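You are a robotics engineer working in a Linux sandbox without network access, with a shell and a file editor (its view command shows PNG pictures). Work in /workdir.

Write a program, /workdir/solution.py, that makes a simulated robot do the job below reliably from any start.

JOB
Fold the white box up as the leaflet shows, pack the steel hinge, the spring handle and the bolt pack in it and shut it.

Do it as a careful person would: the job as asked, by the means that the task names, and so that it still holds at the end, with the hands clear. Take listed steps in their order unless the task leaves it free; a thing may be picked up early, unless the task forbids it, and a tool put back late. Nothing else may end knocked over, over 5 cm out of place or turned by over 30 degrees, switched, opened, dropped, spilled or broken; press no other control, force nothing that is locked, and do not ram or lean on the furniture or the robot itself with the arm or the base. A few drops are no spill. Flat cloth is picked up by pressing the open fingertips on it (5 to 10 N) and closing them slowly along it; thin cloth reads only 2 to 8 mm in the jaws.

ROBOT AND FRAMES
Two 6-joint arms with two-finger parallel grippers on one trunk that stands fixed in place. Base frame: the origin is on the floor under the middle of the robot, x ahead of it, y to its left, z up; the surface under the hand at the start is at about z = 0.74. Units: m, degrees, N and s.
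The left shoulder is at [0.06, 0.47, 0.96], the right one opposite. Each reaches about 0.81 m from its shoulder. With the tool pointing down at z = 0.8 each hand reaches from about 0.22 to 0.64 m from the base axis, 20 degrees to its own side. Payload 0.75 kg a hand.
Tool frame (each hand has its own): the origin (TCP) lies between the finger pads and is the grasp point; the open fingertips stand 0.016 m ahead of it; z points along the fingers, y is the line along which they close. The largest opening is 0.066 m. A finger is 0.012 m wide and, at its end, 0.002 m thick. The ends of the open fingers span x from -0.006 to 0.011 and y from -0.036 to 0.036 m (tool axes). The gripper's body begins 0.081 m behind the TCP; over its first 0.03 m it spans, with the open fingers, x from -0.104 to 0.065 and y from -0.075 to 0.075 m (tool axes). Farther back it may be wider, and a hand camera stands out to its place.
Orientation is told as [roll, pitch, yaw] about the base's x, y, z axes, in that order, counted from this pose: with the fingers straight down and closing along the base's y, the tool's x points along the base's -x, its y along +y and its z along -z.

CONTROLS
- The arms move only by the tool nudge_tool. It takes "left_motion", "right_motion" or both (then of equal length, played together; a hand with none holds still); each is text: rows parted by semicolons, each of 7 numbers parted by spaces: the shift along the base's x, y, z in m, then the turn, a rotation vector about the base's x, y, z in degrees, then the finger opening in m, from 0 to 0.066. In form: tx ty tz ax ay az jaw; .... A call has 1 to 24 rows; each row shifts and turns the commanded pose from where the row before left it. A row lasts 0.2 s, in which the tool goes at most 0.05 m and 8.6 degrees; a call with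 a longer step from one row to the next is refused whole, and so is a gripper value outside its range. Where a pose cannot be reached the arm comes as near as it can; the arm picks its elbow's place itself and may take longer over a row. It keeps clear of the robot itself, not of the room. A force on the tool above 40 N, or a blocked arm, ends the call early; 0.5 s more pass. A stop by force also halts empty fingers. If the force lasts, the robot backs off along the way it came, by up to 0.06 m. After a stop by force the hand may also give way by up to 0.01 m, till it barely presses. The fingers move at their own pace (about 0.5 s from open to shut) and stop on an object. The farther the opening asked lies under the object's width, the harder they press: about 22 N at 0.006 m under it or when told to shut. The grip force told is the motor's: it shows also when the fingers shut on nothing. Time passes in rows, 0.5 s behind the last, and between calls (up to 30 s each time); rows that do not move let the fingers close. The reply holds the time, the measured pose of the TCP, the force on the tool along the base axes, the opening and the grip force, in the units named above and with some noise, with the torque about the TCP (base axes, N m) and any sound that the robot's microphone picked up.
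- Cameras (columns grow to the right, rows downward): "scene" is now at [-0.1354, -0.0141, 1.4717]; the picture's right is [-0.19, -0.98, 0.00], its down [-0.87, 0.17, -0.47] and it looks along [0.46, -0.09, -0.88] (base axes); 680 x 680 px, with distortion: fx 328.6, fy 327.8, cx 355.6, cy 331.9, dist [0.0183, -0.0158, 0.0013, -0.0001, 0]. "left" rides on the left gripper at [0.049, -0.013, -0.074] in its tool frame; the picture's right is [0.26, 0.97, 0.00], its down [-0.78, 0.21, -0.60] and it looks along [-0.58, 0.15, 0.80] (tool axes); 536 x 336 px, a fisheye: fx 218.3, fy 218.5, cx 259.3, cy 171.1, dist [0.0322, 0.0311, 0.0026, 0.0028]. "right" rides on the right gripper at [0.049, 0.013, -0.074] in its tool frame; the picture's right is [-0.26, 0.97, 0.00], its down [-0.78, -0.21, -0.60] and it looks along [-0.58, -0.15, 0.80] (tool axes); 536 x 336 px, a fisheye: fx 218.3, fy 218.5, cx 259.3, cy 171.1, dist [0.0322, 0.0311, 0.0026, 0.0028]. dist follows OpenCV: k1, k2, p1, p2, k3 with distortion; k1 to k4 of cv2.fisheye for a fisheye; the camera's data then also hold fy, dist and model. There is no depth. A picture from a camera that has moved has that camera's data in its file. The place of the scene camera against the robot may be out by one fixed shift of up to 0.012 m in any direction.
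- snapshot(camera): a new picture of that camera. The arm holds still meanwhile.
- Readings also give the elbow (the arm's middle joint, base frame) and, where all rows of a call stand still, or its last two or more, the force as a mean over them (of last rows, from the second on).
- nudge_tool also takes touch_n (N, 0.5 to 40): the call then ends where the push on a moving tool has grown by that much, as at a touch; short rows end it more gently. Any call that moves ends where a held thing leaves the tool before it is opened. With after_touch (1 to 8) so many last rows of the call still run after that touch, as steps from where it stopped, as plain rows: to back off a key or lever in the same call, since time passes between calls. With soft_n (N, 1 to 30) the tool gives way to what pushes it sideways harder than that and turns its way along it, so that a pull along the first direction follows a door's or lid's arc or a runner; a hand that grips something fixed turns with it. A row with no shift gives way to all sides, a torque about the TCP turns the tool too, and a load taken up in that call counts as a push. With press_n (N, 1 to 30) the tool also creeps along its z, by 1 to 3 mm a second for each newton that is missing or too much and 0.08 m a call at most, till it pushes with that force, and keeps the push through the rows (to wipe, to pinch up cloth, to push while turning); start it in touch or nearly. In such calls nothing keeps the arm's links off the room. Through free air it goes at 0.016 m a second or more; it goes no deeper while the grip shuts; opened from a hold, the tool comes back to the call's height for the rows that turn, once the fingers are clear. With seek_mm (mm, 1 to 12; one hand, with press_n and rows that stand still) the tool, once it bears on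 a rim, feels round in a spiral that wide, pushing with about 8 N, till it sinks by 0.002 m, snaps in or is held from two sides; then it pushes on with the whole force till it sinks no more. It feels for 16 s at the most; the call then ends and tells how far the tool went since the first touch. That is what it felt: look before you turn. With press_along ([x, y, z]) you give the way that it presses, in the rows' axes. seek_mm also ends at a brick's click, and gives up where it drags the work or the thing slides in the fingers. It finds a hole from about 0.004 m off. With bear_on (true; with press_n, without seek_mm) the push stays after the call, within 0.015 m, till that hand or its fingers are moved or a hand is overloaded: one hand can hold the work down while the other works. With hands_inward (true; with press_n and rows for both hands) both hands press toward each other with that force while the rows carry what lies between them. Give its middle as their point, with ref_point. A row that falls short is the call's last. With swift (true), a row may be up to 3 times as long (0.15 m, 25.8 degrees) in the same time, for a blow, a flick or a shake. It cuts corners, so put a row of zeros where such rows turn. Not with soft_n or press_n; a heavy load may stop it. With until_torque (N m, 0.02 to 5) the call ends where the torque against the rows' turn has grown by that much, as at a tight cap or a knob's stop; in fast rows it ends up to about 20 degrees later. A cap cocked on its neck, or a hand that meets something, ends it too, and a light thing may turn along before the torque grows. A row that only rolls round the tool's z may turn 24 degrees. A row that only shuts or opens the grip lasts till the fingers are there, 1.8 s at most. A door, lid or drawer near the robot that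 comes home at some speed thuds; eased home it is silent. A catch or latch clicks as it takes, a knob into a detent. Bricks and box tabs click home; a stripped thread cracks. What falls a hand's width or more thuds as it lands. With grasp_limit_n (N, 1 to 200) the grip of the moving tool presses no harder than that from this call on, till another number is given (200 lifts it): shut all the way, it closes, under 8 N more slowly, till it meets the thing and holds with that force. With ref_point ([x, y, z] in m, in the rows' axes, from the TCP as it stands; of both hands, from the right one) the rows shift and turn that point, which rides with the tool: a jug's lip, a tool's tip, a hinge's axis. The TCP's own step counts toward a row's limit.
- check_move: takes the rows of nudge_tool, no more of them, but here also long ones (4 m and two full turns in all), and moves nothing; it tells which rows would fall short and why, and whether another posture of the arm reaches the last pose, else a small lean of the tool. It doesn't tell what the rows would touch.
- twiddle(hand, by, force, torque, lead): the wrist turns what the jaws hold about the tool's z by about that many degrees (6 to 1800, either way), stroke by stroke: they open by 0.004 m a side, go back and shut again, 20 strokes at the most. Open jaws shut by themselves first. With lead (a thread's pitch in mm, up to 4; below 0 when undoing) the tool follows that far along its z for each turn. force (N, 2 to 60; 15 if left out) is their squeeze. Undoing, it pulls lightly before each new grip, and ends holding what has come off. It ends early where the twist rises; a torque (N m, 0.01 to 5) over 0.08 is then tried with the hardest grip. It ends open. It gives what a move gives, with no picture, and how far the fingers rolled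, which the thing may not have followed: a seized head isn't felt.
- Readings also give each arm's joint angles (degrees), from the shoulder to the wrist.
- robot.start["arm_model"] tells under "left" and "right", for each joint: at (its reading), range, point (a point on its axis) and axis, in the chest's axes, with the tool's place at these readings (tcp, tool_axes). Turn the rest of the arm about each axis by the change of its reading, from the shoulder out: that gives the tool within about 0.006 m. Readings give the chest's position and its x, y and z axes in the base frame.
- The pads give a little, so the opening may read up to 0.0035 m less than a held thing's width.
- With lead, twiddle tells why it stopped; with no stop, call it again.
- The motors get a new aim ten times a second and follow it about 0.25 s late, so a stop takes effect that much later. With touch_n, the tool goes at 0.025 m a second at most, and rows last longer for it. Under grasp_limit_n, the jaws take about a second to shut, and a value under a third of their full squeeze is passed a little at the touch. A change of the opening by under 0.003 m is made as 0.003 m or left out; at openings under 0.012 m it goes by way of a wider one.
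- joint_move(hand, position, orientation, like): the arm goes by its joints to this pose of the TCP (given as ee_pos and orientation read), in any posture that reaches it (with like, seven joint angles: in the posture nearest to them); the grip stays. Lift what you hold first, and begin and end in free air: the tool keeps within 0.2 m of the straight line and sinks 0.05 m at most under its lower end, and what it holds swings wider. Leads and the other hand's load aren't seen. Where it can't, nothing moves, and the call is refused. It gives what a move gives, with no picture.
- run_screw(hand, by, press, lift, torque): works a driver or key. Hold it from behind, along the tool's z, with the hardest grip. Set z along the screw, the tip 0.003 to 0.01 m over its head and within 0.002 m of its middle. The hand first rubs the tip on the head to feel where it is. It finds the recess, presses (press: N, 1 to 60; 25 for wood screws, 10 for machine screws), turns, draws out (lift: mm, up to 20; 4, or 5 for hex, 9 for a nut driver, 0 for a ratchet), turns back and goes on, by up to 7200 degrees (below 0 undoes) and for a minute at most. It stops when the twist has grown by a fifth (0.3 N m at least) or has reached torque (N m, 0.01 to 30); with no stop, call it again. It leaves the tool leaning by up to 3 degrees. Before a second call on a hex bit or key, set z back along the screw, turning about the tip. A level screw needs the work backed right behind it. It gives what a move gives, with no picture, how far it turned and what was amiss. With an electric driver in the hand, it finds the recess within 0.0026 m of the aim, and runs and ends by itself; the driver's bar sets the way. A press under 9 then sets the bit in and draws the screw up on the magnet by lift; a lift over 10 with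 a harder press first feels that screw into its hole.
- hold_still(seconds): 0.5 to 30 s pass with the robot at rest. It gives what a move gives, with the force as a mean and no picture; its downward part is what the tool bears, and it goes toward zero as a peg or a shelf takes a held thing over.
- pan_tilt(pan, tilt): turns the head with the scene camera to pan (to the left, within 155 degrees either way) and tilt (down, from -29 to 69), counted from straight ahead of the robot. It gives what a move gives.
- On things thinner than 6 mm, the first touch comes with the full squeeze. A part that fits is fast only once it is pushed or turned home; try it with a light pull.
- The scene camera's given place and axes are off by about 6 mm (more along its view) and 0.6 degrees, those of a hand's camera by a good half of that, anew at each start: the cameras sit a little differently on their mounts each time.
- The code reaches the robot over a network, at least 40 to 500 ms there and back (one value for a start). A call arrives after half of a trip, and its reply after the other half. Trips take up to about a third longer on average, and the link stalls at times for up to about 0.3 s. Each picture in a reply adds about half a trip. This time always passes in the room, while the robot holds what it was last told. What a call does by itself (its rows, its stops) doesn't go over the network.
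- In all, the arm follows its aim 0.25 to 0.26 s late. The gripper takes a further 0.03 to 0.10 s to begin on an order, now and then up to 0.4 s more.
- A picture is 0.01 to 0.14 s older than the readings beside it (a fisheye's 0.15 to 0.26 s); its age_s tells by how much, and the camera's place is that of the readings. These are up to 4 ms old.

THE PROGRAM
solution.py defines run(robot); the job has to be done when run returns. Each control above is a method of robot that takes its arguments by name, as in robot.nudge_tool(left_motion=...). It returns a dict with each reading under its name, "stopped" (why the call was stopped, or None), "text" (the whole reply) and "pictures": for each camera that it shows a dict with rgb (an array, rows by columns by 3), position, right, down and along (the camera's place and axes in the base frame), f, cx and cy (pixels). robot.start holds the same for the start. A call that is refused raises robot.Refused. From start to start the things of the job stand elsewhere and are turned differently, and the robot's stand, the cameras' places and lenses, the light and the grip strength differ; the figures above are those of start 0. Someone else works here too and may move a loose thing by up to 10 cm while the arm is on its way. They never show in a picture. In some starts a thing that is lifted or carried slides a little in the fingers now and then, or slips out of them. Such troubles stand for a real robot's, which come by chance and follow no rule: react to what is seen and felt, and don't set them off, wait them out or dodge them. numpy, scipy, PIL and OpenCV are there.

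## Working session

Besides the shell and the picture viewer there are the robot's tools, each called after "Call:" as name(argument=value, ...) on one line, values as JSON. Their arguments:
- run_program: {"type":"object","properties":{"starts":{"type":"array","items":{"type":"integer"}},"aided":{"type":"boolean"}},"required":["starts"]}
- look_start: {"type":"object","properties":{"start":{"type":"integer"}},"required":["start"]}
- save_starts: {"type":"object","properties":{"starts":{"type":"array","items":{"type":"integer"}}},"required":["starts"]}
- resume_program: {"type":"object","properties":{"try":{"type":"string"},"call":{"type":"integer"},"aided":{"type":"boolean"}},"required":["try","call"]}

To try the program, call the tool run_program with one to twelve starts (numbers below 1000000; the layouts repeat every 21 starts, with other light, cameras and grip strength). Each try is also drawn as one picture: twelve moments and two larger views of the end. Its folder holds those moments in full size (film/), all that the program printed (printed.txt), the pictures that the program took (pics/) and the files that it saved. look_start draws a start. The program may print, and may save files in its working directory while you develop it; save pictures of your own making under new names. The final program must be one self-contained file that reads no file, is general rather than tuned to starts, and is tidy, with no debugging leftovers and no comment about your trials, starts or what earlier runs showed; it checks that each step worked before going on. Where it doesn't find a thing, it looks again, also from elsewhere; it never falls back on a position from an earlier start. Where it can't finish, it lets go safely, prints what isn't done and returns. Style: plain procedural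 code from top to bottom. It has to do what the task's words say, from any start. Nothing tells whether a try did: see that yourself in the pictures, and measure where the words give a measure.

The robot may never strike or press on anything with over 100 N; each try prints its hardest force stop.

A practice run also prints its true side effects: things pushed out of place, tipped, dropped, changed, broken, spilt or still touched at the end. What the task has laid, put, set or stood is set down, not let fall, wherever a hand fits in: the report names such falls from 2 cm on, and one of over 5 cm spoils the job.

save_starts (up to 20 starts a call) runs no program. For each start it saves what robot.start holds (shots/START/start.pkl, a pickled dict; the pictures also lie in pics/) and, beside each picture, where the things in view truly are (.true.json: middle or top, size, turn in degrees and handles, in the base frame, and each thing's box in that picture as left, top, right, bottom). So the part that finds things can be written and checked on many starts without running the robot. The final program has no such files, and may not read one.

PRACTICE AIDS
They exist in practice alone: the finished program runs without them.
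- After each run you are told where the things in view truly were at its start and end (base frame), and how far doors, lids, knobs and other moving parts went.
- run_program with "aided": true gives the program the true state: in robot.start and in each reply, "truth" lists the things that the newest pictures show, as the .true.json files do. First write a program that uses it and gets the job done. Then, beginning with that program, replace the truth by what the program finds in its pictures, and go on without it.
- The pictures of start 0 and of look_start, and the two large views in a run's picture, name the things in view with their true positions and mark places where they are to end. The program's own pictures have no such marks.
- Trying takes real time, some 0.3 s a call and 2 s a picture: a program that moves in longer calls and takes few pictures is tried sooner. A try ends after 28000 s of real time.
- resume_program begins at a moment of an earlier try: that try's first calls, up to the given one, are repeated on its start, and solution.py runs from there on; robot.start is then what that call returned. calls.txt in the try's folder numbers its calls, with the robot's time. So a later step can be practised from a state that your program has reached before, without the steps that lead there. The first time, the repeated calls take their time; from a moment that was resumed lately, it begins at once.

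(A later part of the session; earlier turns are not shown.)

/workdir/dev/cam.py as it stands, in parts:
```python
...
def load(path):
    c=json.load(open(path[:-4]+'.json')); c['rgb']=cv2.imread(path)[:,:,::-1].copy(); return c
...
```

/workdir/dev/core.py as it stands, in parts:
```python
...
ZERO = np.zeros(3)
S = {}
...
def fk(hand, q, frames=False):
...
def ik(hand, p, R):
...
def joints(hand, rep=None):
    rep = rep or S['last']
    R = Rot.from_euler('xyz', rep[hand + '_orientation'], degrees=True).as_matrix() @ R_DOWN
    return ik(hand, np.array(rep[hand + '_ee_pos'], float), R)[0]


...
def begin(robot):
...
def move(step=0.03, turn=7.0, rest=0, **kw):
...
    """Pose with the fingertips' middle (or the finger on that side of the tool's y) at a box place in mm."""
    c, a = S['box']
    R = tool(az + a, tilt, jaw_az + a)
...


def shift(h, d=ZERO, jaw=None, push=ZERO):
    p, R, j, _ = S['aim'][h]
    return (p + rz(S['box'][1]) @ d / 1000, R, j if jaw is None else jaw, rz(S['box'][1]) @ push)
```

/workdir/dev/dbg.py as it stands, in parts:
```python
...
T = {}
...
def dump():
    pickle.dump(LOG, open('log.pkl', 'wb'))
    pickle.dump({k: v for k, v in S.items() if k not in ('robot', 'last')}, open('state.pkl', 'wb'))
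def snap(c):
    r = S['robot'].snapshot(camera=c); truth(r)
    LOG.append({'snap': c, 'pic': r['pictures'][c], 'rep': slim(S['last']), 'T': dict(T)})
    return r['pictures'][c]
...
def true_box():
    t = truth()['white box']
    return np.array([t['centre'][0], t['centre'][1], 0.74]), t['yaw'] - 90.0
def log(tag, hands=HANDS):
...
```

```bash
cd /workdir; ls; ls dev runs; cat dev/core.py
```

```text
__pycache__
dev
pics
runs
shots
solution.py
start0
dev:
an1.py
an2.py
an3.py
an4.py
an5.py
cam.py
core.py
dbg.py
e1.py
e2.py
fit0.py
kin.py
lib0.py
m.png
m0.png
m1.png
mk.sh
mont.py

runs:
002_start0
003_start0
004_start0
005_start5
006_start5
007_start5
008_start0
008_start5
009_start18
009_start5
010_start5
011_start5
012_start5
import cv2
import numpy as np
from scipy.ndimage import gaussian_filter, map_coordinates
from scipy.optimize import least_squares
from scipy.spatial.transform import Rotation as Rot

HANDS = ('left', 'right')
R_DOWN = np.diag([-1.0, 1.0, -1.0])
SHOULDER = {'left': np.array([0.06, 0.47, 0.96]), 'right': np.array([0.06, -0.47, 0.96])}
UPPER, FORE, WRIST = 0.306, 0.300, 0.200
TIP = 0.016
TABLE = 0.74
OPEN = 0.066
FRICTION = np.array([0.07, 0.80, 0.45, 0.25, 0.30, 0.15])
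STIFFNESS = np.array([1.05, 3.0, 3.0, 1.0, 2.0, 0.5])
ZERO = np.zeros(3)
S = {}
LOG = []


def unit(v):
    v = np.asarray(v, float)
    return v / np.linalg.norm(v)


def rot(axis, deg):
    x, y, z = unit(axis)
    K = np.array([[0, -z, y], [z, 0, -x], [-y, x, 0]])
    a = np.radians(deg)
    return np.eye(3) + np.sin(a) * K + (1 - np.cos(a)) * K @ K


def rx(deg):
    c, s = np.cos(np.radians(deg)), np.sin(np.radians(deg))
    return np.array([[1, 0, 0], [0, c, -s], [0, s, c]])


def ry(deg):
    c, s = np.cos(np.radians(deg)), np.sin(np.radians(deg))
    return np.array([[c, 0, s], [0, 1, 0], [-s, 0, c]])


def rz(deg):
    c, s = np.cos(np.radians(deg)), np.sin(np.radians(deg))
    return np.array([[c, -s, 0], [s, c, 0], [0, 0, 1]])


def fk(hand, q, frames=False):
    s = 1 if hand == 'right' else -1
    R1 = rz(s * q[0])
    elbow = SHOULDER[hand] + R1 @ ry(q[1] + 11.31) @ [0, 0, UPPER]
    R3 = R1 @ ry(q[1] + q[2] - 90)
    wrist = elbow + FORE * R3[:, 0]
    R4 = R3 @ rx(s * q[3])
    R5 = R4 @ ry(q[4])
    R6 = R5 @ rx(s * q[5])
    R = np.c_[-R6[:, 2], R6[:, 1], R6[:, 0]]
    p = wrist + WRIST * R[:, 2]
    if frames:
        sh = SHOULDER[hand]
        return p, R, [s * np.array([0, 0, 1.0]), R1[:, 1], R1[:, 1], s * R3[:, 0], R4[:, 1], s * R5[:, 0]], [sh, sh, elbow, wrist, wrist, wrist]
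    return p, R


def ik(hand, p, R):
    w = p - WRIST * R[:, 2] - SHOULDER[hand]
    far = np.linalg.norm(w)
    d = min(far, UPPER + FORE - 1e-4)
    az = np.degrees(np.arctan2(w[1], w[0]))
    a = np.degrees(np.arccos((UPPER ** 2 + d ** 2 - FORE ** 2) / (2 * UPPER * d)))
    b = np.degrees(np.arccos((UPPER ** 2 + FORE ** 2 - d ** 2) / (2 * UPPER * FORE)))
    up = 90 - np.degrees(np.arctan2(w[2], np.hypot(w[0], w[1]))) - a
    pitch = up + 90 - b
    M = (rz(az) @ ry(pitch)).T @ np.c_[R[:, 2], R[:, 1], -R[:, 0]]
    s = 1 if hand == 'right' else -1
    wrist = np.degrees([s * np.arctan2(M[1, 0], -M[2, 0]), np.arccos(np.clip(M[0, 0], -1, 1)), s * np.arctan2(M[0, 1], M[0, 2])])
    return np.r_[s * az, up - 11.31, pitch + 101.31 - up, wrist], far


def joints(hand, rep=None):
    rep = rep or S['last']
    R = Rot.from_euler('xyz', rep[hand + '_orientation'], degrees=True).as_matrix() @ R_DOWN
    return ik(hand, np.array(rep[hand + '_ee_pos'], float), R)[0]


def actual(hand):
    return fk(hand, joints(hand) + S['offset'][hand])


def tool(az, tilt, jaw_az):
    """Fingers lean by tilt with the tips toward az; jaw_az is the heading of the tool's y before leaning."""
    return rot([np.sin(np.radians(az)), -np.cos(np.radians(az)), 0], tilt) @ rz(jaw_az - 90) @ R_DOWN


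def begin(robot):
    S.update(robot=robot, last=robot.start, offset={h: np.zeros(6) for h in HANDS}, cmd={}, aim={}, way={},
             sag={'left': np.array([0, 1.15, 0.8, 0, 0.05, 0]), 'right': np.array([0, 0.85, 0.25, 0, 0.1, 0])})
    for h in HANDS:
        p, R = actual(h)
        S['aim'][h] = (p, R, OPEN, ZERO)
        place(h, p + [0, 0, 0.01], R)


def place(hand, p, R):
    pc, Rc = fk(hand, ik(hand, p, R)[0] - S['offset'][hand] - S['sag'][hand])
    e = Rot.from_matrix(Rc @ R_DOWN).as_euler('xyz', degrees=True)
    S['last'] = S['robot'].joint_move(hand=hand, position=[float(v) for v in pc], orientation=[float(v) for v in e])
    S['cmd'][hand] = (pc, Rc)
    S['aim'][hand] = (np.array(p, float), R, S['aim'][hand][2], ZERO)
    S['way'][hand] = np.zeros(6)


def between(a, b, s):
    rv = Rot.from_matrix(b[1] @ a[1].T).as_rotvec()
    return a[0] + (b[0] - a[0]) * s, Rot.from_rotvec(rv * s).as_matrix() @ a[1]


def span(a, b, step, turn):
    angle = np.degrees(Rot.from_matrix(b[1] @ a[1].T).magnitude())
    return max(1, int(np.ceil(max(np.linalg.norm(b[0] - a[0]) / step, angle / turn) - 1e-6)))


def move(step=0.03, turn=7.0, rest=0, **kw):
    paths = {h: kw.pop(h) for h in HANDS if h in kw}
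    paths = {h: [v] if isinstance(v, tuple) else v for h, v in paths.items()}
    cmds = {h: [] for h in paths}
    for k in range(max(len(v) for v in paths.values())):
        ends = {h: v[min(k, len(v) - 1)] for h, v in paths.items()}
        starts = {h: S['aim'][h] for h in paths}
        n = max(max(span(starts[h], ends[h], step, turn), int(np.linalg.norm(ends[h][3] - starts[h][3]) / 4)) for h in paths)
        for i in range(1, n + 1):
            new, old = {}, {}
            for h in paths:
                p, R = between(starts[h], ends[h], i / n)
                q = ik(h, p, R)[0]
                S['way'][h] = np.clip(S['way'][h] + (q - ik(h, *S['aim'][h][:2])[0]) / 0.15, -1, 1)
                force = starts[h][3] + (ends[h][3] - starts[h][3]) * i / n
                S['aim'][h] = (p, R, ends[h][2], force)
                axes, points = fk(h, q, True)[2:]
                strain = np.cross(axes, p + TIP * R[:, 2] - points) @ force / STIFFNESS
                new[h] = fk(h, q - S['offset'][h] - S['sag'][h] + FRICTION * S['way'][h] + strain)
                old[h] = cmds[h][-1] if cmds[h] else S['cmd'][h]
            m = max(span(old[h], new[h], 0.049, 8.5) for h in paths)
            for h in paths:
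                cmds[h] += [between(old[h], new[h], j / m) + (ends[h][2],) for j in range(1, m + 1)]
    for h in paths:
        cmds[h] += [cmds[h][-1]] * rest
    for i in range(0, len(next(iter(cmds.values()))), 24):
        args = dict(kw)
        for h in paths:
            rows = []
            for b in cmds[h][i:i + 24]:
                a = S['cmd'][h]
                row = [*(b[0] - a[0]), *Rot.from_matrix(b[1] @ a[1].T).as_rotvec(degrees=True), b[2]]
                rows.append(' '.join('%.6f' % v for v in row))
                S['cmd'][h] = b[:2]
            args[h + '_motion'] = '; '.join(rows)
        rep = S['last'] = S['robot'].nudge_tool(**args)
        record(rep)
        if rep['stopped'] or 'out of reach' in rep['text']:
            for h in paths:
                S['cmd'][h] = fk(h, joints(h))
                S['aim'][h] = actual(h) + (S['aim'][h][2], ZERO)
            return False
    return True


def at(x, y, z, az, tilt, jaw_az, jaw=0.0, side=0, push=ZERO):
    """Pose with the fingertips' middle (or the finger on that side of the tool's y) at a box place in mm."""
    c, a = S['box']
    R = tool(az + a, tilt, jaw_az + a)
    return (c + rz(a) @ np.array([x, y, z]) / 1000 - TIP * R[:, 2] - side * jaw / 2 * R[:, 1], R, jaw, rz(a) @ push)


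def shift(h, d=ZERO, jaw=None, push=ZERO):
    p, R, j, _ = S['aim'][h]
    return (p + rz(S['box'][1]) @ d / 1000, R, j if jaw is None else jaw, rz(S['box'][1]) @ push)
```

```bash
cd /workdir; cat dev/dbg.py dev/e1.py dev/mk.sh dev/cam.py dev/mont.py
```

```text
import pickle
T = {}
SHORT = {'right side': 'RS', 'left side': 'LS', 'right front ear': 'RF', 'left front ear': 'LF', 'right back ear': 'RB', 'left back ear': 'LB', 'front wall': 'FW', 'wall top': 'WT', 'inner wall': 'IW', 'back wall': 'BW', 'lid': 'LID', 'left lid wing': 'LW', 'right lid wing': 'RW', 'lid flap': 'FL'}
def slim(rep): return {k: v for k, v in rep.items() if k not in ('pictures', 'text')}
def record(rep):
    LOG.append({'cmd': dict(S['cmd']), 'aim': dict(S['aim']), 'rep': slim(rep)})
    odd = [l[:170] for l in rep['text'].split('\n') if not l.startswith(('clock', 'left_', 'right_', 'chest', 'head', 'stops so far')) and 'joints allow' not in l]
    if odd: print('   !!', odd)
def dump():
    pickle.dump(LOG, open('log.pkl', 'wb'))
    pickle.dump({k: v for k, v in S.items() if k not in ('robot', 'last')}, open('state.pkl', 'wb'))
def snap(c):
    r = S['robot'].snapshot(camera=c); truth(r)
    LOG.append({'snap': c, 'pic': r['pictures'][c], 'rep': slim(S['last']), 'T': dict(T)})
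    return r['pictures'][c]
def truth(rep=None):
    for t in (rep or S['last']).get('truth', []): T[t['name'].replace('white box ', '')] = t
    return T
def true_box():
    t = truth()['white box']
    return np.array([t['centre'][0], t['centre'][1], 0.74]), t['yaw'] - 90.0
def log(tag, hands=HANDS):
    t = truth(); r = S['last']
    if 'white box' not in t: return print(tag)
    c, a = true_box()
    s = '%-7s box %.0f %.0f a%.0f%s |' % (tag, c[0] * 1000, c[1] * 1000, a, ' TILT%s' % t['white box']['tilt'] if t['white box']['tilt'] else '')
    s += ' '.join('%s%.0f' % (v, t[k]['now']) for k, v in SHORT.items() if k in t and abs(t[k]['now']) > 0.9)
    for h in hands:
        p, R = actual(h); pc = S['aim'][h][0]
        f = lambda v: ','.join('%.0f' % x for x in v)
        s += ' | %s %s e %s F %s' % (h[0], f(rz(-a) @ (p + TIP * R[:, 2] + S.get('side', {}).get(h, 0) * r[h + '_opening'] / 2 * R[:, 1] - c) * 1000), f(rz(-a) @ (p - pc) * 1000), f(rz(-a) @ r[h + '_contact_force']))
    print(s)

def run(robot):
    begin(robot); S['box'] = true_box(); S['side'] = {'left': -1}
    S['offset'] = {'left': np.array([-0.5, 0.11, -0.25, 0.51, 1.72, -0.79]), 'right': np.array([-1.05, 0.69, -0.82, 2.19, 1.36, -2.05])}
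    Rr = lambda x, y, z, F=ZERO: at(x, y, z, 90, 15, 0, 0.06, 0, F)
    L = lambda x, y, z, t=25, F=ZERO: at(x, y, z, -90, t, -90, 0.06, -1, F)
    move(right=Rr(0, -55, 100), left=L(0, 148, 120))
    move(right=Rr(0, -55, 12), left=L(0, 148, 12), step=0.015)
    move(right=[Rr(0, -55, 3), Rr(0, -55, 3, [0, 0, -15])], left=[L(0, 148, 1), L(0, 148, 0, 25, [0, 0, -4])], step=0.003); log('down')
    def arc(th, r, t=25, P=0):
        c, s = np.cos(np.radians(th)), np.sin(np.radians(th))
        return L(0, 86.5 + r * c, 0.5 + r * s, t + max(0, th - 90) / 6, [0, -P * c, -P * s])
    for tilt, P in ((25, 6), (25, 10), (40, 10)):
        S['box'] = true_box()
        move(left=[shift('left', [0, 10, 10]), L(0, 148, 10, tilt)], right=Rr(0, -55, 3, [0, 0, -15])); move(left=[L(0, 148, 1, tilt), L(0, 148, 0, tilt, [0, 0, -4])], step=0.003)
        move(left=[L(0, 138, 0, tilt, [0, -3, -4]), L(0, 138, 0, tilt, [0, -P, -2])], right=[Rr(0, -55, 3, [0, 0, -15]), Rr(0, -55, 3, [0, P - 2, -15])], step=0.003); log('push')
        for th in (5, 10, 20, 30):
            move(left=arc(th, 51, tilt, P), step=0.002); log('th%d' % th, ['left'])
        if T['right side']['now'] > 8: break
    snap('left')
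    move(left=L(0, 110, 22, tilt), right=Rr(0, -55, 3, [0, 0, -15]), step=0.003); log('under')
    for th, r in [(45, 40), (60, 40), (75, 40), (90, 40), (20, 40)]:
        move(left=arc(th, r), step=0.004); log('th%d' % th, ['left'])
    for top in (110, 130, 150):
        move(left=[arc(th, 42) for th in range(20, top + 1, 5)], step=0.01); log('top%d' % top, ['left'])
        move(left=[arc(th, 42) for th in range(top, 19, -10)], step=0.01); log('back', [])
    S['last'] = robot.hold_still(seconds=10); log('wait')
    snap('left'); dump()
#!/bin/bash
cd /workdir/dev; cat "$@" > ../solution.py; python3 -m py_compile ../solution.py && echo built
import numpy as np, cv2, json
def load(path):
    c=json.load(open(path[:-4]+'.json')); c['rgb']=cv2.imread(path)[:,:,::-1].copy(); return c
def camRt(c):
    R=np.array([c['right'],c['down'],c['along']],float)
    u,_,v=np.linalg.svd(R)
    return u@v, np.array(c['position'],float)
def proj_c(c,Q):
    x,y,z=Q[...,0],Q[...,1],Q[...,2]; k=c['dist']
    if c['model']=='fisheye':
        r=np.hypot(x,y)+1e-12; t=np.arctan2(r,z); t2=t*t
        s=t*(1+t2*(k[0]+t2*(k[1]+t2*(k[2]+t2*k[3]))))/r
        a,b=x*s,y*s
    else:
        x=x/z;y=y/z;r2=x*x+y*y;g=1+r2*(k[0]+r2*(k[1]+r2*k[4]))
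        a=x*g+2*k[2]*x*y+k[3]*(r2+2*x*x); b=y*g+k[2]*(r2+2*y*y)+2*k[3]*x*y
    return np.stack([a*c['f']+c['cx'],b*c['fy']+c['cy']],-1)
def proj(c,P,Rt=None):
    R,t=Rt or camRt(c)
    return proj_c(c,(np.asarray(P,float)-t)@R.T)
def topdown(c,x0,x1,y0,y1,res,z=0.74,Rt=None):
    X,Y=np.meshgrid(np.arange(x1,x0,-res),np.arange(y1,y0,-res),indexing='ij')
    uv=proj(c,np.stack([X,Y,np.full_like(X,z)],-1),Rt).astype(np.float32)
    return cv2.remap(c['rgb'],uv[...,0],uv[...,1],cv2.INTER_CUBIC)
import cv2, numpy as np, sys
def mont(files, out, cols=2, scale=1.0, rot=False, gain=1.0):
    ims=[]
    for f in files:
        im=cv2.imread(f)
        if rot: im=im[::-1,::-1]
        im=cv2.resize(im,None,fx=scale,fy=scale,interpolation=cv2.INTER_CUBIC if scale>1 else cv2.INTER_AREA)
        if gain!=1: im=np.clip(255*(im/255.)**(1/gain),0,255).astype(np.uint8)
        cv2.putText(im,f.split('/')[-1][:-4],(5,18),0,0.55,(0,255,255),1)
        ims.append(im)
    H=max(i.shape[0] for i in ims);W=max(i.shape[1] for i in ims)
    ims=[cv2.copyMakeBorder(i,0,H-i.shape[0],0,W-i.shape[1],0) for i in ims]
    while len(ims)%cols: ims.append(np.zeros_like(ims[0]))
    cv2.imwrite(out,np.vstack([np.hstack(ims[i:i+cols]) for i in range(0,len(ims),cols)]))
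if __name__=='__main__':
    import argparse
    a=argparse.ArgumentParser();a.add_argument('files',nargs='+');a.add_argument('-o',default='/workdir/dev/m.png');a.add_argument('-c',type=int,default=2);a.add_argument('-s',type=float,default=1);a.add_argument('-r',action='store_true');a.add_argument('-g',type=float,default=1)
    a=a.parse_args();mont(a.files,a.o,a.c,a.s,a.r,a.g)
```

View /workdir/start0/pics/000_scene.png

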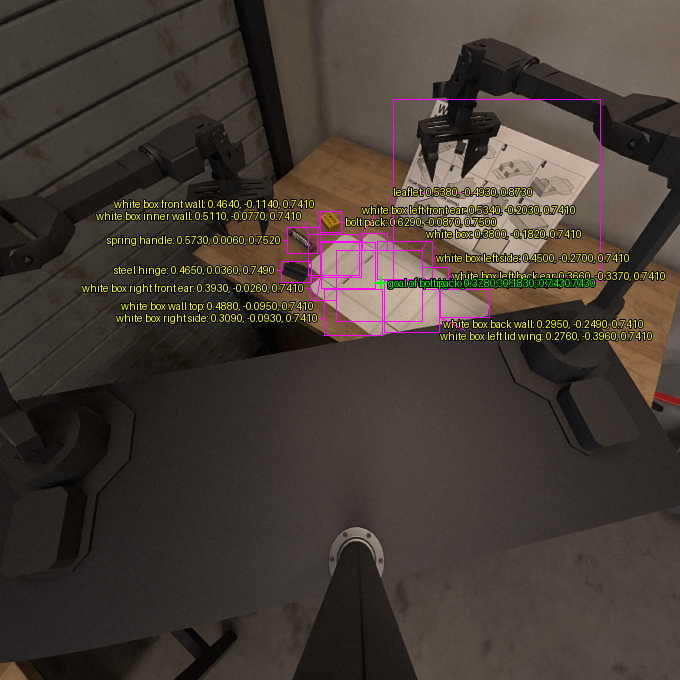

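```bash
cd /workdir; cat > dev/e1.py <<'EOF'

def run(robot):
    begin(robot); S['box'] = true_box(); S['side'] = {'left': -1}
    S['offset'] = {'left': np.array([-0.5, 0.11, -0.25, 0.51, 1.72, -0.79]), 'right': np.array([-1.05, 0.69, -0.82, 2.19, 1.36, -2.05])}
    Rr = lambda x, y, z, F=ZERO: at(x, y, z, 90, 15, 0, 0.06, 0, F)
    L = lambda x, y, z, t=25, F=ZERO: at(x, y, z, -90, t, -90, 0.06, -1, F)
    move(right=Rr(0, -55, 100), left=L(0, 148, 120))
    move(right=Rr(0, -55, 12), left=L(0, 148, 12), step=0.015)
    move(right=[Rr(0, -55, 3), Rr(0, -55, 3, [0, 0, -12])], left=[L(0, 148, 1), L(0, 148, 0, 25, [0, 0, -4])], step=0.003); log('down')
    def arc(th, r, t=25, P=0, Q=0):
        c, s = np.cos(np.radians(th)), np.sin(np.radians(th))
        return L(0, 86.5 + r * c, 0.5 + r * s, t + max(0, th - 90) / 3, [0, -P * c - Q * s, -P * s + Q * c])
    for tilt, P in ((25, 8), (25, 12), (40, 12)):
        S['box'] = true_box()
        move(left=[shift('left', [0, 10, 10]), L(0, 148, 10, tilt)], right=Rr(0, -55, 3, [0, 0, -12])); move(left=[L(0, 148, 1, tilt), L(0, 148, 0, tilt, [0, 0, -4])], step=0.003)
        move(left=[L(0, 138, 0, tilt, [0, -3, -4]), L(0, 138, 0, tilt, [0, -P, -2])], right=[Rr(0, -55, 3, [0, 0, -12]), Rr(0, -55, 3, [0, P - 2, -12])], step=0.003); log('push')
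        for th in (4, 8, 12, 16, 20, 25, 30):
            move(left=arc(th, 52, tilt, P, 1), step=0.002); log('th%d' % th, ['left'])
        if T['right side']['now'] > 3: break
    move(left=[L(0, 130, 35, 40), L(0, 152, 30, 40), L(0, 152, 10, 40)], right=Rr(0, -55, 3, [0, 0, -12]), step=0.01); log('off')
    move(left=[L(0, 152, 1, 40), L(0, 150, 0, 40, [0, 0, -2])], step=0.003); log('down')
    snap('left')
    move(left=[L(0, 130, 0, 40, [0, -2, -2])], step=0.003); log('under')
    snap('left')
    for th, r in [(10, 42), (20, 40), (30, 40), (45, 40), (10, 40), (60, 40), (75, 40), (90, 40), (20, 40)]:
        move(left=arc(th, r, 40), step=0.004); log('th%d' % th, ['left'])
    for top in (110, 130, 150):
        move(left=[arc(th, 42, 40) for th in range(20, top + 1, 5)], step=0.01); log('top%d' % top, ['left'])
        move(left=[arc(th, 42, 40) for th in range(top, 19, -10)], step=0.01); log('back', [])
    S['last'] = robot.hold_still(seconds=10); log('wait')
    snap('left'); dump()
EOF
dev/mk.sh core.py dbg.py e1.py
```

```text
built
```

Call:
run_program(starts=[5], aided=true)

```text
start 5: the program ran to its end; ended at 92 s after 48 calls; force stops 0; side effects: kit box is still touched; picture: runs/013_start5/film.png
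truly, at the start (base frame, m): white box middle [0.398, -0.147, 0.742], turned 136.0 degrees; steel hinge middle [0.549, 0.127, 0.749], turned -122.0 degrees; white box inside top [0.397, -0.148, 0.743], turned 136.0 degrees; spring handle middle [0.584, 0.012, 0.752], turned -151.0 degrees; bolt pack middle [0.63, -0.174, 0.75], turned -111.0 degrees; white box left back ear middle [0.404, -0.303, 0.741], turned to 0.0 degrees (shut 90.0, open 0.0); white box left side middle [0.479, -0.226, 0.742], turned to 0.0 degrees (shut 90.0, open 0.0); white box back wall middle [0.322, -0.225, 0.741], turned to 0.0 degrees (shut 90.0, open 0.0); white box left lid wing middle [0.322, -0.372, 0.741], turned to 0.0 degrees (shut 90.0, open 0.0); leaflet middle [0.504, -0.495, 0.873], turned -136.0 degrees; white box lid middle [0.251, -0.298, 0.741], turned to 0.0 degrees (shut 90.0, open 0.0); white box right front ear middle [0.392, 0.009, 0.742], turned to -0.0 degrees (shut 90.0, open 0.0); white box right side middle [0.317, -0.068, 0.742], turned to -0.0 degrees (shut 90.0, open 0.0); white box left front ear middle [0.554, -0.149, 0.742], turned to -0.0 degrees (shut 90.0, open 0.0); white box right back ear middle [0.242, -0.145, 0.741], turned to 0.0 degrees (shut 90.0, open 0.0); white box front wall middle [0.474, -0.07, 0.742], turned to -0.0 degrees (shut 90.0, open 0.0)
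truly, at the end (base frame, m): white box middle [0.402, -0.152, 0.741], turned 136.0 degrees; steel hinge middle [0.549, 0.127, 0.749], turned -122.0 degrees; white box inside top [0.401, -0.154, 0.743], turned 136.0 degrees; spring handle middle [0.584, 0.012, 0.752], turned -151.0 degrees; bolt pack middle [0.63, -0.174, 0.75], turned -111.0 degrees; white box right side middle [0.321, -0.073, 0.742], turned to 0.1 degrees (shut 90.0, open 0.0); white box left side middle [0.483, -0.231, 0.742], turned to 0.1 degrees (shut 90.0, open 0.0); white box right back ear middle [0.246, -0.151, 0.742], turned to 0.0 degrees (shut 90.0, open 0.0); white box right front ear middle [0.396, 0.004, 0.742], turned to -0.0 degrees (shut 90.0, open 0.0); white box left back ear middle [0.408, -0.308, 0.742], turned to 0.1 degrees (shut 90.0, open 0.0); white box back wall middle [0.327, -0.23, 0.741], turned to 0.1 degrees (shut 90.0, open 0.0); white box left front ear middle [0.558, -0.154, 0.742], turned to 0.0 degrees (shut 90.0, open 0.0); white box front wall middle [0.478, -0.075, 0.742], turned to 0.0 degrees (shut 90.0, open 0.0); white box wall top middle [0.499, -0.053, 0.742], turned to -0.0 degrees (shut 90.0, open 0.0); white box inner wall middle [0.519, -0.032, 0.742], turned to -0.0 degrees (shut 90.0, open 0.0); white box left lid wing middle [0.326, -0.378, 0.742], turned to 0.0 degrees (shut 90.0, open 0.0)
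truly, parts that move: white box left back ear turns from 90 (shut) to 0 (open) degrees: 0 at the start, 0 to 0.1 on the way, 0.1 at the end; white box left side turns from 90 (shut) to 0 (open) degrees: 0 at the start, 0 to 0.1 on the way, 0.1 at the end; white box back wall turns from 90 (shut) to 0 (open) degrees: 0 at the start, 0 to 0.1 on the way, 0.1 at the end; white box left lid wing turns from 90 (shut) to 0 (open) degrees: 0 at the start, 0 to 0 on the way, 0 at the end; white box lid turns from 90 (shut) to 0 (open) degrees: 0 at the start, 0 to 0 on the way, 0 at the end; white box right front ear turns from 90 (shut) to 0 (open) degrees: -0 at the start, -0 to -0 on the way, -0 at the end; white box right side turns from 90 (shut) to 0 (open) degrees: -0 at the start, -0 to 13 on the way, 0.1 at the end; white box left front ear turns from 90 (shut) to 0 (open) degrees: -0 at the start, -0 to -0 on the way, 0 at the end
down    box 398 -147 a46 | | l 0,147,0 e 0,-1,0 F 1,2,14 | r -2,-55,-0 e -2,0,-3 F 0,-1,26
push    box 398 -147 a46 | | l -2,140,0 e -2,1,0 F 4,20,3 | r -1,-55,-0 e -1,0,-3 F 1,-8,28
th4     box 398 -147 a46 |RS2 | l -1,140,2 e -1,0,-2 F -2,7,-5
th8     box 398 -147 a46 |RS1 | l 0,134,10 e 0,-4,2 F -2,-2,-5
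th12    box 398 -147 a46 |RS1 | l 14,121,20 e 15,-15,10 F -0,-0,-4
th16    box 398 -147 a46 |RS1 | l 14,121,22 e 15,-15,8 F -0,-2,-4
th20    box 398 -147 a46 |RS1 | l 15,122,24 e 16,-13,6 F 1,0,-4
th25    box 398 -147 a46 |RS1 | l 14,121,26 e 15,-12,4 F -0,-0,-3
th30    box 398 -147 a46 |RS1 | l 13,120,31 e 14,-11,4 F -0,0,-2
push    box 398 -147 a46 | | l 0,140,0 e -0,0,1 F 3,23,6 | r -1,-54,-0 e -1,1,-3 F 4,-14,26
th4     box 398 -147 a46 |RS1 | l 0,140,1 e 0,0,-3 F -2,10,-5
th8     box 398 -147 a46 |RS3 | l 0,140,2 e 0,0,-5 F -1,13,-6
th12    box 398 -147 a46 |RS4 | l 0,139,4 e 0,1,-7 F -1,12,-6
th16    box 398 -147 a46 |RS6 | l 0,140,6 e 0,2,-9 F -1,13,-5
th20    box 398 -147 a46 |RS8 | l 0,139,7 e 0,3,-11 F -2,11,-6
th25    box 398 -147 a46 |RS11 | l -0,139,10 e 0,4,-13 F -2,10,-5
th30    box 398 -147 a46 |RS13 | l 0,139,11 e 0,6,-15 F -1,10,-5
off     box 398 -147 a46 | | l 0,150,12 e 0,-2,2 F 1,4,2 | r -2,-54,0 e -2,0,-3 F -5,1,26
down    box 398 -147 a46 | | l -2,148,1 e -2,-2,1 F 3,7,8 | r -2,-55,-0 e -2,0,-3 F -3,1,26
under   box 400 -149 a46 | | l -10,139,1 e -10,6,1 F 5,18,13 | r -2,-55,-0 e -2,-3,-3 F 1,-1,30
th10    box 400 -150 a46 | | l -10,139,2 e -11,7,-6 F 0,7,-4
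th20    box 400 -150 a46 | | l -10,139,3 e -11,10,-11 F -1,8,-3
th30    box 401 -150 a46 |RS4 | l -11,140,6 e -11,13,-14 F 1,10,-6
th45    box 401 -151 a46 |RS9 | l -11,138,11 e -12,16,-18 F 2,14,-4
th10    box 402 -153 a46 | | l 1,131,9 e -0,-2,2 F -1,-1,2
th60    box 402 -153 a46 | | l -1,112,35 e -2,-1,0 F -0,-1,-4
th75    box 402 -153 a46 | | l -1,102,41 e -2,-2,2 F 3,7,2
th90    box 402 -153 a46 | | l 0,92,42 e -1,-2,1 F 3,6,2
th20    box 402 -153 a46 | | l 1,128,14 e -0,-3,0 F -3,-7,-5
top110  box 402 -153 a46 | | l 2,77,42 e 0,-2,2 F -1,-1,2
back    box 402 -153 a46 |
top130  box 402 -152 a46 | | l 0,64,35 e -1,-2,3 F -0,-1,1
back    box 402 -152 a46 |
top150  box 402 -152 a46 | | l 0,56,24 e -1,-1,2 F -2,-1,2
back    box 402 -152 a46 |
wait    box 402 -152 a46 | | l -1,132,15 e -2,-0,0 F -0,0,1 | r -2,-55,-0 e -3,-6,-3 F -1,-2,27
```

```bash
cd /workdir; cat dev/an5.py | head -40; cat > dev/an6.py <<'EOF'
import sys,pickle,numpy as np
exec(open('/workdir/dev/core.py').read())
np.set_printoptions(precision=2,suppress=True,linewidth=200)
L=pickle.load(open(sys.argv[1]+'/log.pkl','rb'));h=sys.argv[2]
for i,e in enumerate(L):
    if 'cmd' not in e: continue
    r=e['rep'];q=joints(h,r);qc=ik(h,*e['cmd'][h])[0]
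    p,R,ax,pt=fk(h,q,True)
    tau=np.cross(ax,p-np.array(pt))@np.array(r[h+'_contact_force'])+np.array(ax)@np.array(r[h+'_moment'])
    print(i,'q',q.round(0),'e',qc-q,'tau',-tau,'F',r[h+'_contact_force'],r[h+'_moment'])
EOF
python3 dev/an6.py runs/013_start5 left | sed -n 1,32p
```

```text
from core import *
import pickle
np.set_printoptions(precision=2,suppress=True,linewidth=200)
def jac(hand,q):
    p,R,ax,pt=fk(hand,q,True)
    return np.array([np.r_[np.cross(a,p-o),a] for a,o in zip(ax,pt)]).T
for h in HANDS:
  E=[];Tq=[];QQ=[]
  for run in ['010_start5','011_start5']:
    for l in pickle.load(open(f'../runs/{run}/log.pkl','rb')):
      if 'cmd' not in l: continue
      r=l['rep']; qm=joints(h,r); qc=ik(h,*l['cmd'][h][:2])[0]
      E.append(qm-qc);Tq.append(jac(h,qm).T@np.r_[r[h+'_contact_force'],r[h+'_moment']]);QQ.append(qm)
  E=np.array(E);Tq=np.array(Tq)
  for j in range(6):
      x=np.polyfit(E[:,j],Tq[:,j],1); print(h,j+1,'Nm/deg %.2f zero at %.2f'%(x[0],-x[1]/x[0]),'corr %.2f'%np.corrcoef(E[:,j],Tq[:,j])[0,1],'e range',E[:,j].min().round(2),E[:,j].max().round(2),'tau',Tq[:,j].min().round(2),Tq[:,j].max().round(2))
  if h=='left':
      for k in list(range(0,12))+list(range(45,58)): print(k,E[k],Tq[k])
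0 q [ 69.  36.  74. -14.  47. -58.] e [-0.21 -0.66  0.23  0.17 -0.76 -0.24] tau [ 0.29  1.36  0.63  0.16 -0.07  0.  ] F [0.1, 0.8, 2.6] [0.13, 0.0, 0.04]
1 q [ 69.  45.  79. -19.  33. -52.] e [-0.08 -0.33 -0.26  0.01 -0.34 -0.06] tau [-0.03  0.47  0.06 -0.04 -0.14 -0.04] F [-0.4, 0.5, 1.2] [0.11, 0.06, 0.06]
2 q [ 69.  47.  79. -20.  31. -51.] e [-0.09  0.42 -0.05  0.41 -0.   -0.12] tau [-0.08  6.94  3.05  0.14  0.02 -0.01] F [-1.1, 1.9, 13.6] [0.53, 0.39, 0.05]
3 q [ 69.  46.  78. -18.  33. -52.] e [-0.21 -0.47 -0.73 -0.16 -0.04  0.23] tau [-0.1  -0.31 -1.52 -0.07 -0.8   0.05] F [-2.4, 5.2, 1.0] [-0.11, -0.06, -0.07]
4 q [ 69.  47.  78. -19.  32. -51.] e [-0.08  0.12 -0.19 -0.16 -0.27  0.12] tau [ 0.12  5.22  1.22  0.09 -0.49 -0.  ] F [-2.5, 6.1, 11.3] [0.12, 0.17, -0.02]
5 q [ 69.  48.  75. -17.  34. -53.] e [-1.78 -0.58 -1.39 -0.97 -1.09  0.61] tau [-2.25 -1.99 -5.93 -0.8  -3.3   0.05] F [-11.7, 16.6, 3.4] [0.23, 0.13, -0.02]
6 q [ 69.  48.  75. -17.  34. -53.] e [-1.77 -3.01 -1.05 -0.79 -1.09  0.1 ] tau [-2.85 -4.44 -3.9  -0.87 -1.27  0.01] F [-6.8, 3.5, -5.4] [0.09, 0.15, -0.03]
7 q [ 68.  48.  75. -17.  34. -54.] e [-1.49 -2.65 -1.07 -0.63 -0.81  0.37] tau [-0.48 -2.53 -0.79 -0.19  0.05 -0.05] F [0.3, -3.0, -4.9] [0.13, -0.01, 0.11]
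8 q [ 67.  47.  74. -18.  34. -54.] e [ 0.19 -2.21 -0.61 -0.11 -0.09  0.16] tau [ 0.01 -2.47 -1.29 -0.08 -0.16  0.02] F [0.2, -0.2, -4.4] [-0.13, -0.07, -0.04]
9 q [ 67.  47.  74. -18.  34. -54.] e [ 0.18 -2.18 -0.8   0.06  0.27 -0.05] tau [ 0.24 -2.17 -0.64  0.03  0.2   0.04] F [1.5, -1.8, -4.5] [-0.16, -0.08, -0.08]
10 q [ 67.  47.  74. -18.  35. -54.] e [ 0.16 -2.08 -0.86  0.28  0.03 -0.22] tau [ 0.24 -2.36 -1.37 -0.15 -0.21 -0.05] F [0.2, 0.6, -4.1] [-0.22, 0.01, -0.03]
11 q [ 67.  47.  73. -18.  35. -54.] e [ 0.03 -2.07 -1.07  0.67  0.55 -0.73] tau [ 0.02 -1.58 -0.78 -0.11 -0.04 -0.02] F [0.2, -0.2, -2.9] [-0.15, 0.0, -0.03]
12 q [ 67.  47.  72. -17.  37. -55.] e [-0.04 -1.89 -0.73  0.34 -0.06 -0.44] tau [-0.2  -1.28 -0.72 -0.06 -0.05  0.03] F [-0.3, 0.1, -2.3] [-0.13, -0.07, -0.06]
13 q [ 69.  45.  79. -19.  32. -52.] e [ 0.12 -0.09 -0.27 -0.11 -0.17  0.13] tau [-0.01  0.99  0.69 -0.    0.11 -0.05] F [0.2, -0.8, 1.7] [0.14, 0.07, 0.08]
14 q [ 69.  47.  79. -19.  31. -51.] e [ 0.11  0.49 -0.15 -0.05 -0.18  0.41] tau [-0.27  5.84  2.22  0.02 -0.11 -0.03] F [-1.9, 2.9, 11.8] [0.34, 0.32, 0.04]
15 q [ 69.  48.  75. -18.  34. -53.] e [-2.47 -0.79 -1.87 -0.98 -1.52  0.5 ] tau [-3.23 -1.26 -6.4  -1.12 -3.99  0.02] F [-14.5, 18.3, 6.4] [0.7, 0.45, 0.06]
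16 q [ 68.  48.  75. -17.  34. -53.] e [-2.41 -3.32 -1.46 -1.13 -1.34  0.43] tau [-3.19 -5.01 -5.07 -1.1  -2.09 -0.04] F [-8.7, 5.8, -4.8] [0.43, 0.34, 0.07]
17 q [ 68.  48.  75. -17.  34. -53.] e [-2.42 -3.33 -1.79 -0.92 -1.06  0.13] tau [-3.25 -6.11 -6.28 -1.12 -2.42  0.02] F [-9.9, 8.6, -6.2] [0.16, 0.2, -0.04]
18 q [ 68.  48.  75. -17.  34. -53.] e [-2.45 -3.31 -1.91 -0.7  -0.79 -0.21] tau [-3.25 -5.58 -5.85 -1.09 -2.28  0.03] F [-9.6, 8.0, -5.5] [0.19, 0.22, -0.05]
19 q [ 68.  48.  74. -17.  35. -54.] e [-2.46 -3.33 -1.67 -0.75 -1.01 -0.23] tau [-3.35 -5.22 -5.67 -1.16 -2.21 -0.01] F [-9.9, 8.2, -5.0] [0.08, 0.23, -0.04]
20 q [ 68.  48.  74. -17.  35. -54.] e [-2.47 -3.16 -1.93 -0.53 -0.59 -0.49] tau [-3.67 -5.2  -5.12 -1.15 -1.85 -0.02] F [-9.5, 5.9, -5.7] [0.11, 0.16, 0.0]
21 q [ 68.  48.  74. -16.  36. -54.] e [-2.36 -3.03 -1.85 -0.98 -0.61 -0.11] tau [-3.33 -4.7  -4.74 -1.24 -1.77 -0.14] F [-8.9, 5.7, -5.0] [0.06, 0.3, 0.07]
22 q [ 68.  48.  74. -16.  37. -54.] e [-2.39 -2.81 -2.1  -0.58 -0.34 -0.7 ] tau [-2.82 -4.95 -4.92 -1.14 -1.87 -0.12] F [-8.2, 6.2, -5.4] [0.06, 0.26, 0.07]
23 q [ 72.  41.  94. -66.  17.  -3.] e [ 0.2  -0.33 -0.8   0.68 -0.16 -0.53] tau [-0.43  0.72 -0.6  -0.09 -0.25 -0.01] F [-2.4, 3.2, 2.5] [0.07, -0.07, 0.1]
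24 q [ 72.  43.  93. -67.  17.  -2.] e [-0.01 -0.14 -0.54  0.04 -0.27  0.2 ] tau [ 0.25  2.95 -0.53 -0.09 -0.75 -0.02] F [-3.0, 7.5, 8.2] [0.24, 0.08, 0.11]
26 q [ 72.  45.  88. -59.  18. -12.] e [-1.63  0.19 -1.34 -1.2  -0.19  1.24] tau [-1.36  3.4  -2.98 -0.45 -1.21  0.05] F [-9.5, 16.5, 12.6] [0.46, 0.4, -0.05]
28 q [ 72.  45.  88. -56.  18. -15.] e [-1.28 -2.45 -1.21 -1.28 -0.04  0.77] tau [-1.46 -3.41 -3.46 -0.51 -0.37 -0.  ] F [-4.6, 4.6, -3.7] [0.1, 0.15, -0.03]
29 q [ 72.  45.  87. -54.  19. -16.] e [-1.49 -2.73 -1.6  -0.17 -0.03 -0.71] tau [-2.29 -3.6  -3.94 -0.86 -0.34 -0.18] F [-6.6, 5.2, -3.4] [0.18, 0.41, 0.09]
30 q [ 72.  44.  87. -52.  19. -19.] e [-1.65 -2.9  -1.96  0.11 -0.01 -0.89] tau [-1.79 -5.4  -5.4  -0.8  -0.88 -0.01] F [-6.3, 7.2, -6.0] [0.18, 0.25, -0.04]
31 q [ 72.  44.  85. -47.  21. -24.] e [-1.88 -3.   -2.1  -0.75 -0.48 -0.21] tau [-2.23 -4.97 -6.27 -0.99 -1.52 -0.02] F [-8.8, 10.9, -3.8] [0.32, 0.31, 0.02]
32 q [ 70.  45.  87. -56.  18. -14.] e [ 0.16 -0.33 -0.05 -0.26 -0.23  0.15] tau [ 0.05  1.3   1.1   0.08  0.1  -0.05] F [0.5, -1.4, 1.8] [0.06, -0.05, 0.13]
33 q [ 70.  44.  81. -43.  22. -30.] e [-0.13 -2.2  -0.62 -0.81  0.08  1.01] tau [-0.12 -2.13 -1.06 -0.12 -0.03  0.01] F [0.2, -0.6, -3.8] [-0.12, -0.02, -0.07]
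```

```bash
cd /workdir; ls runs/013_start5/pics; python3 dev/mont.py -r -s 1.3 -c 2 runs/013_start5/pics/*left.png
```

```text
000_left.json
000_left.png
000_right.json
000_right.png
000_scene.json
000_scene.png
035_left.json
035_left.png
037_left.json
037_left.png
062_left.json
062_left.png
```

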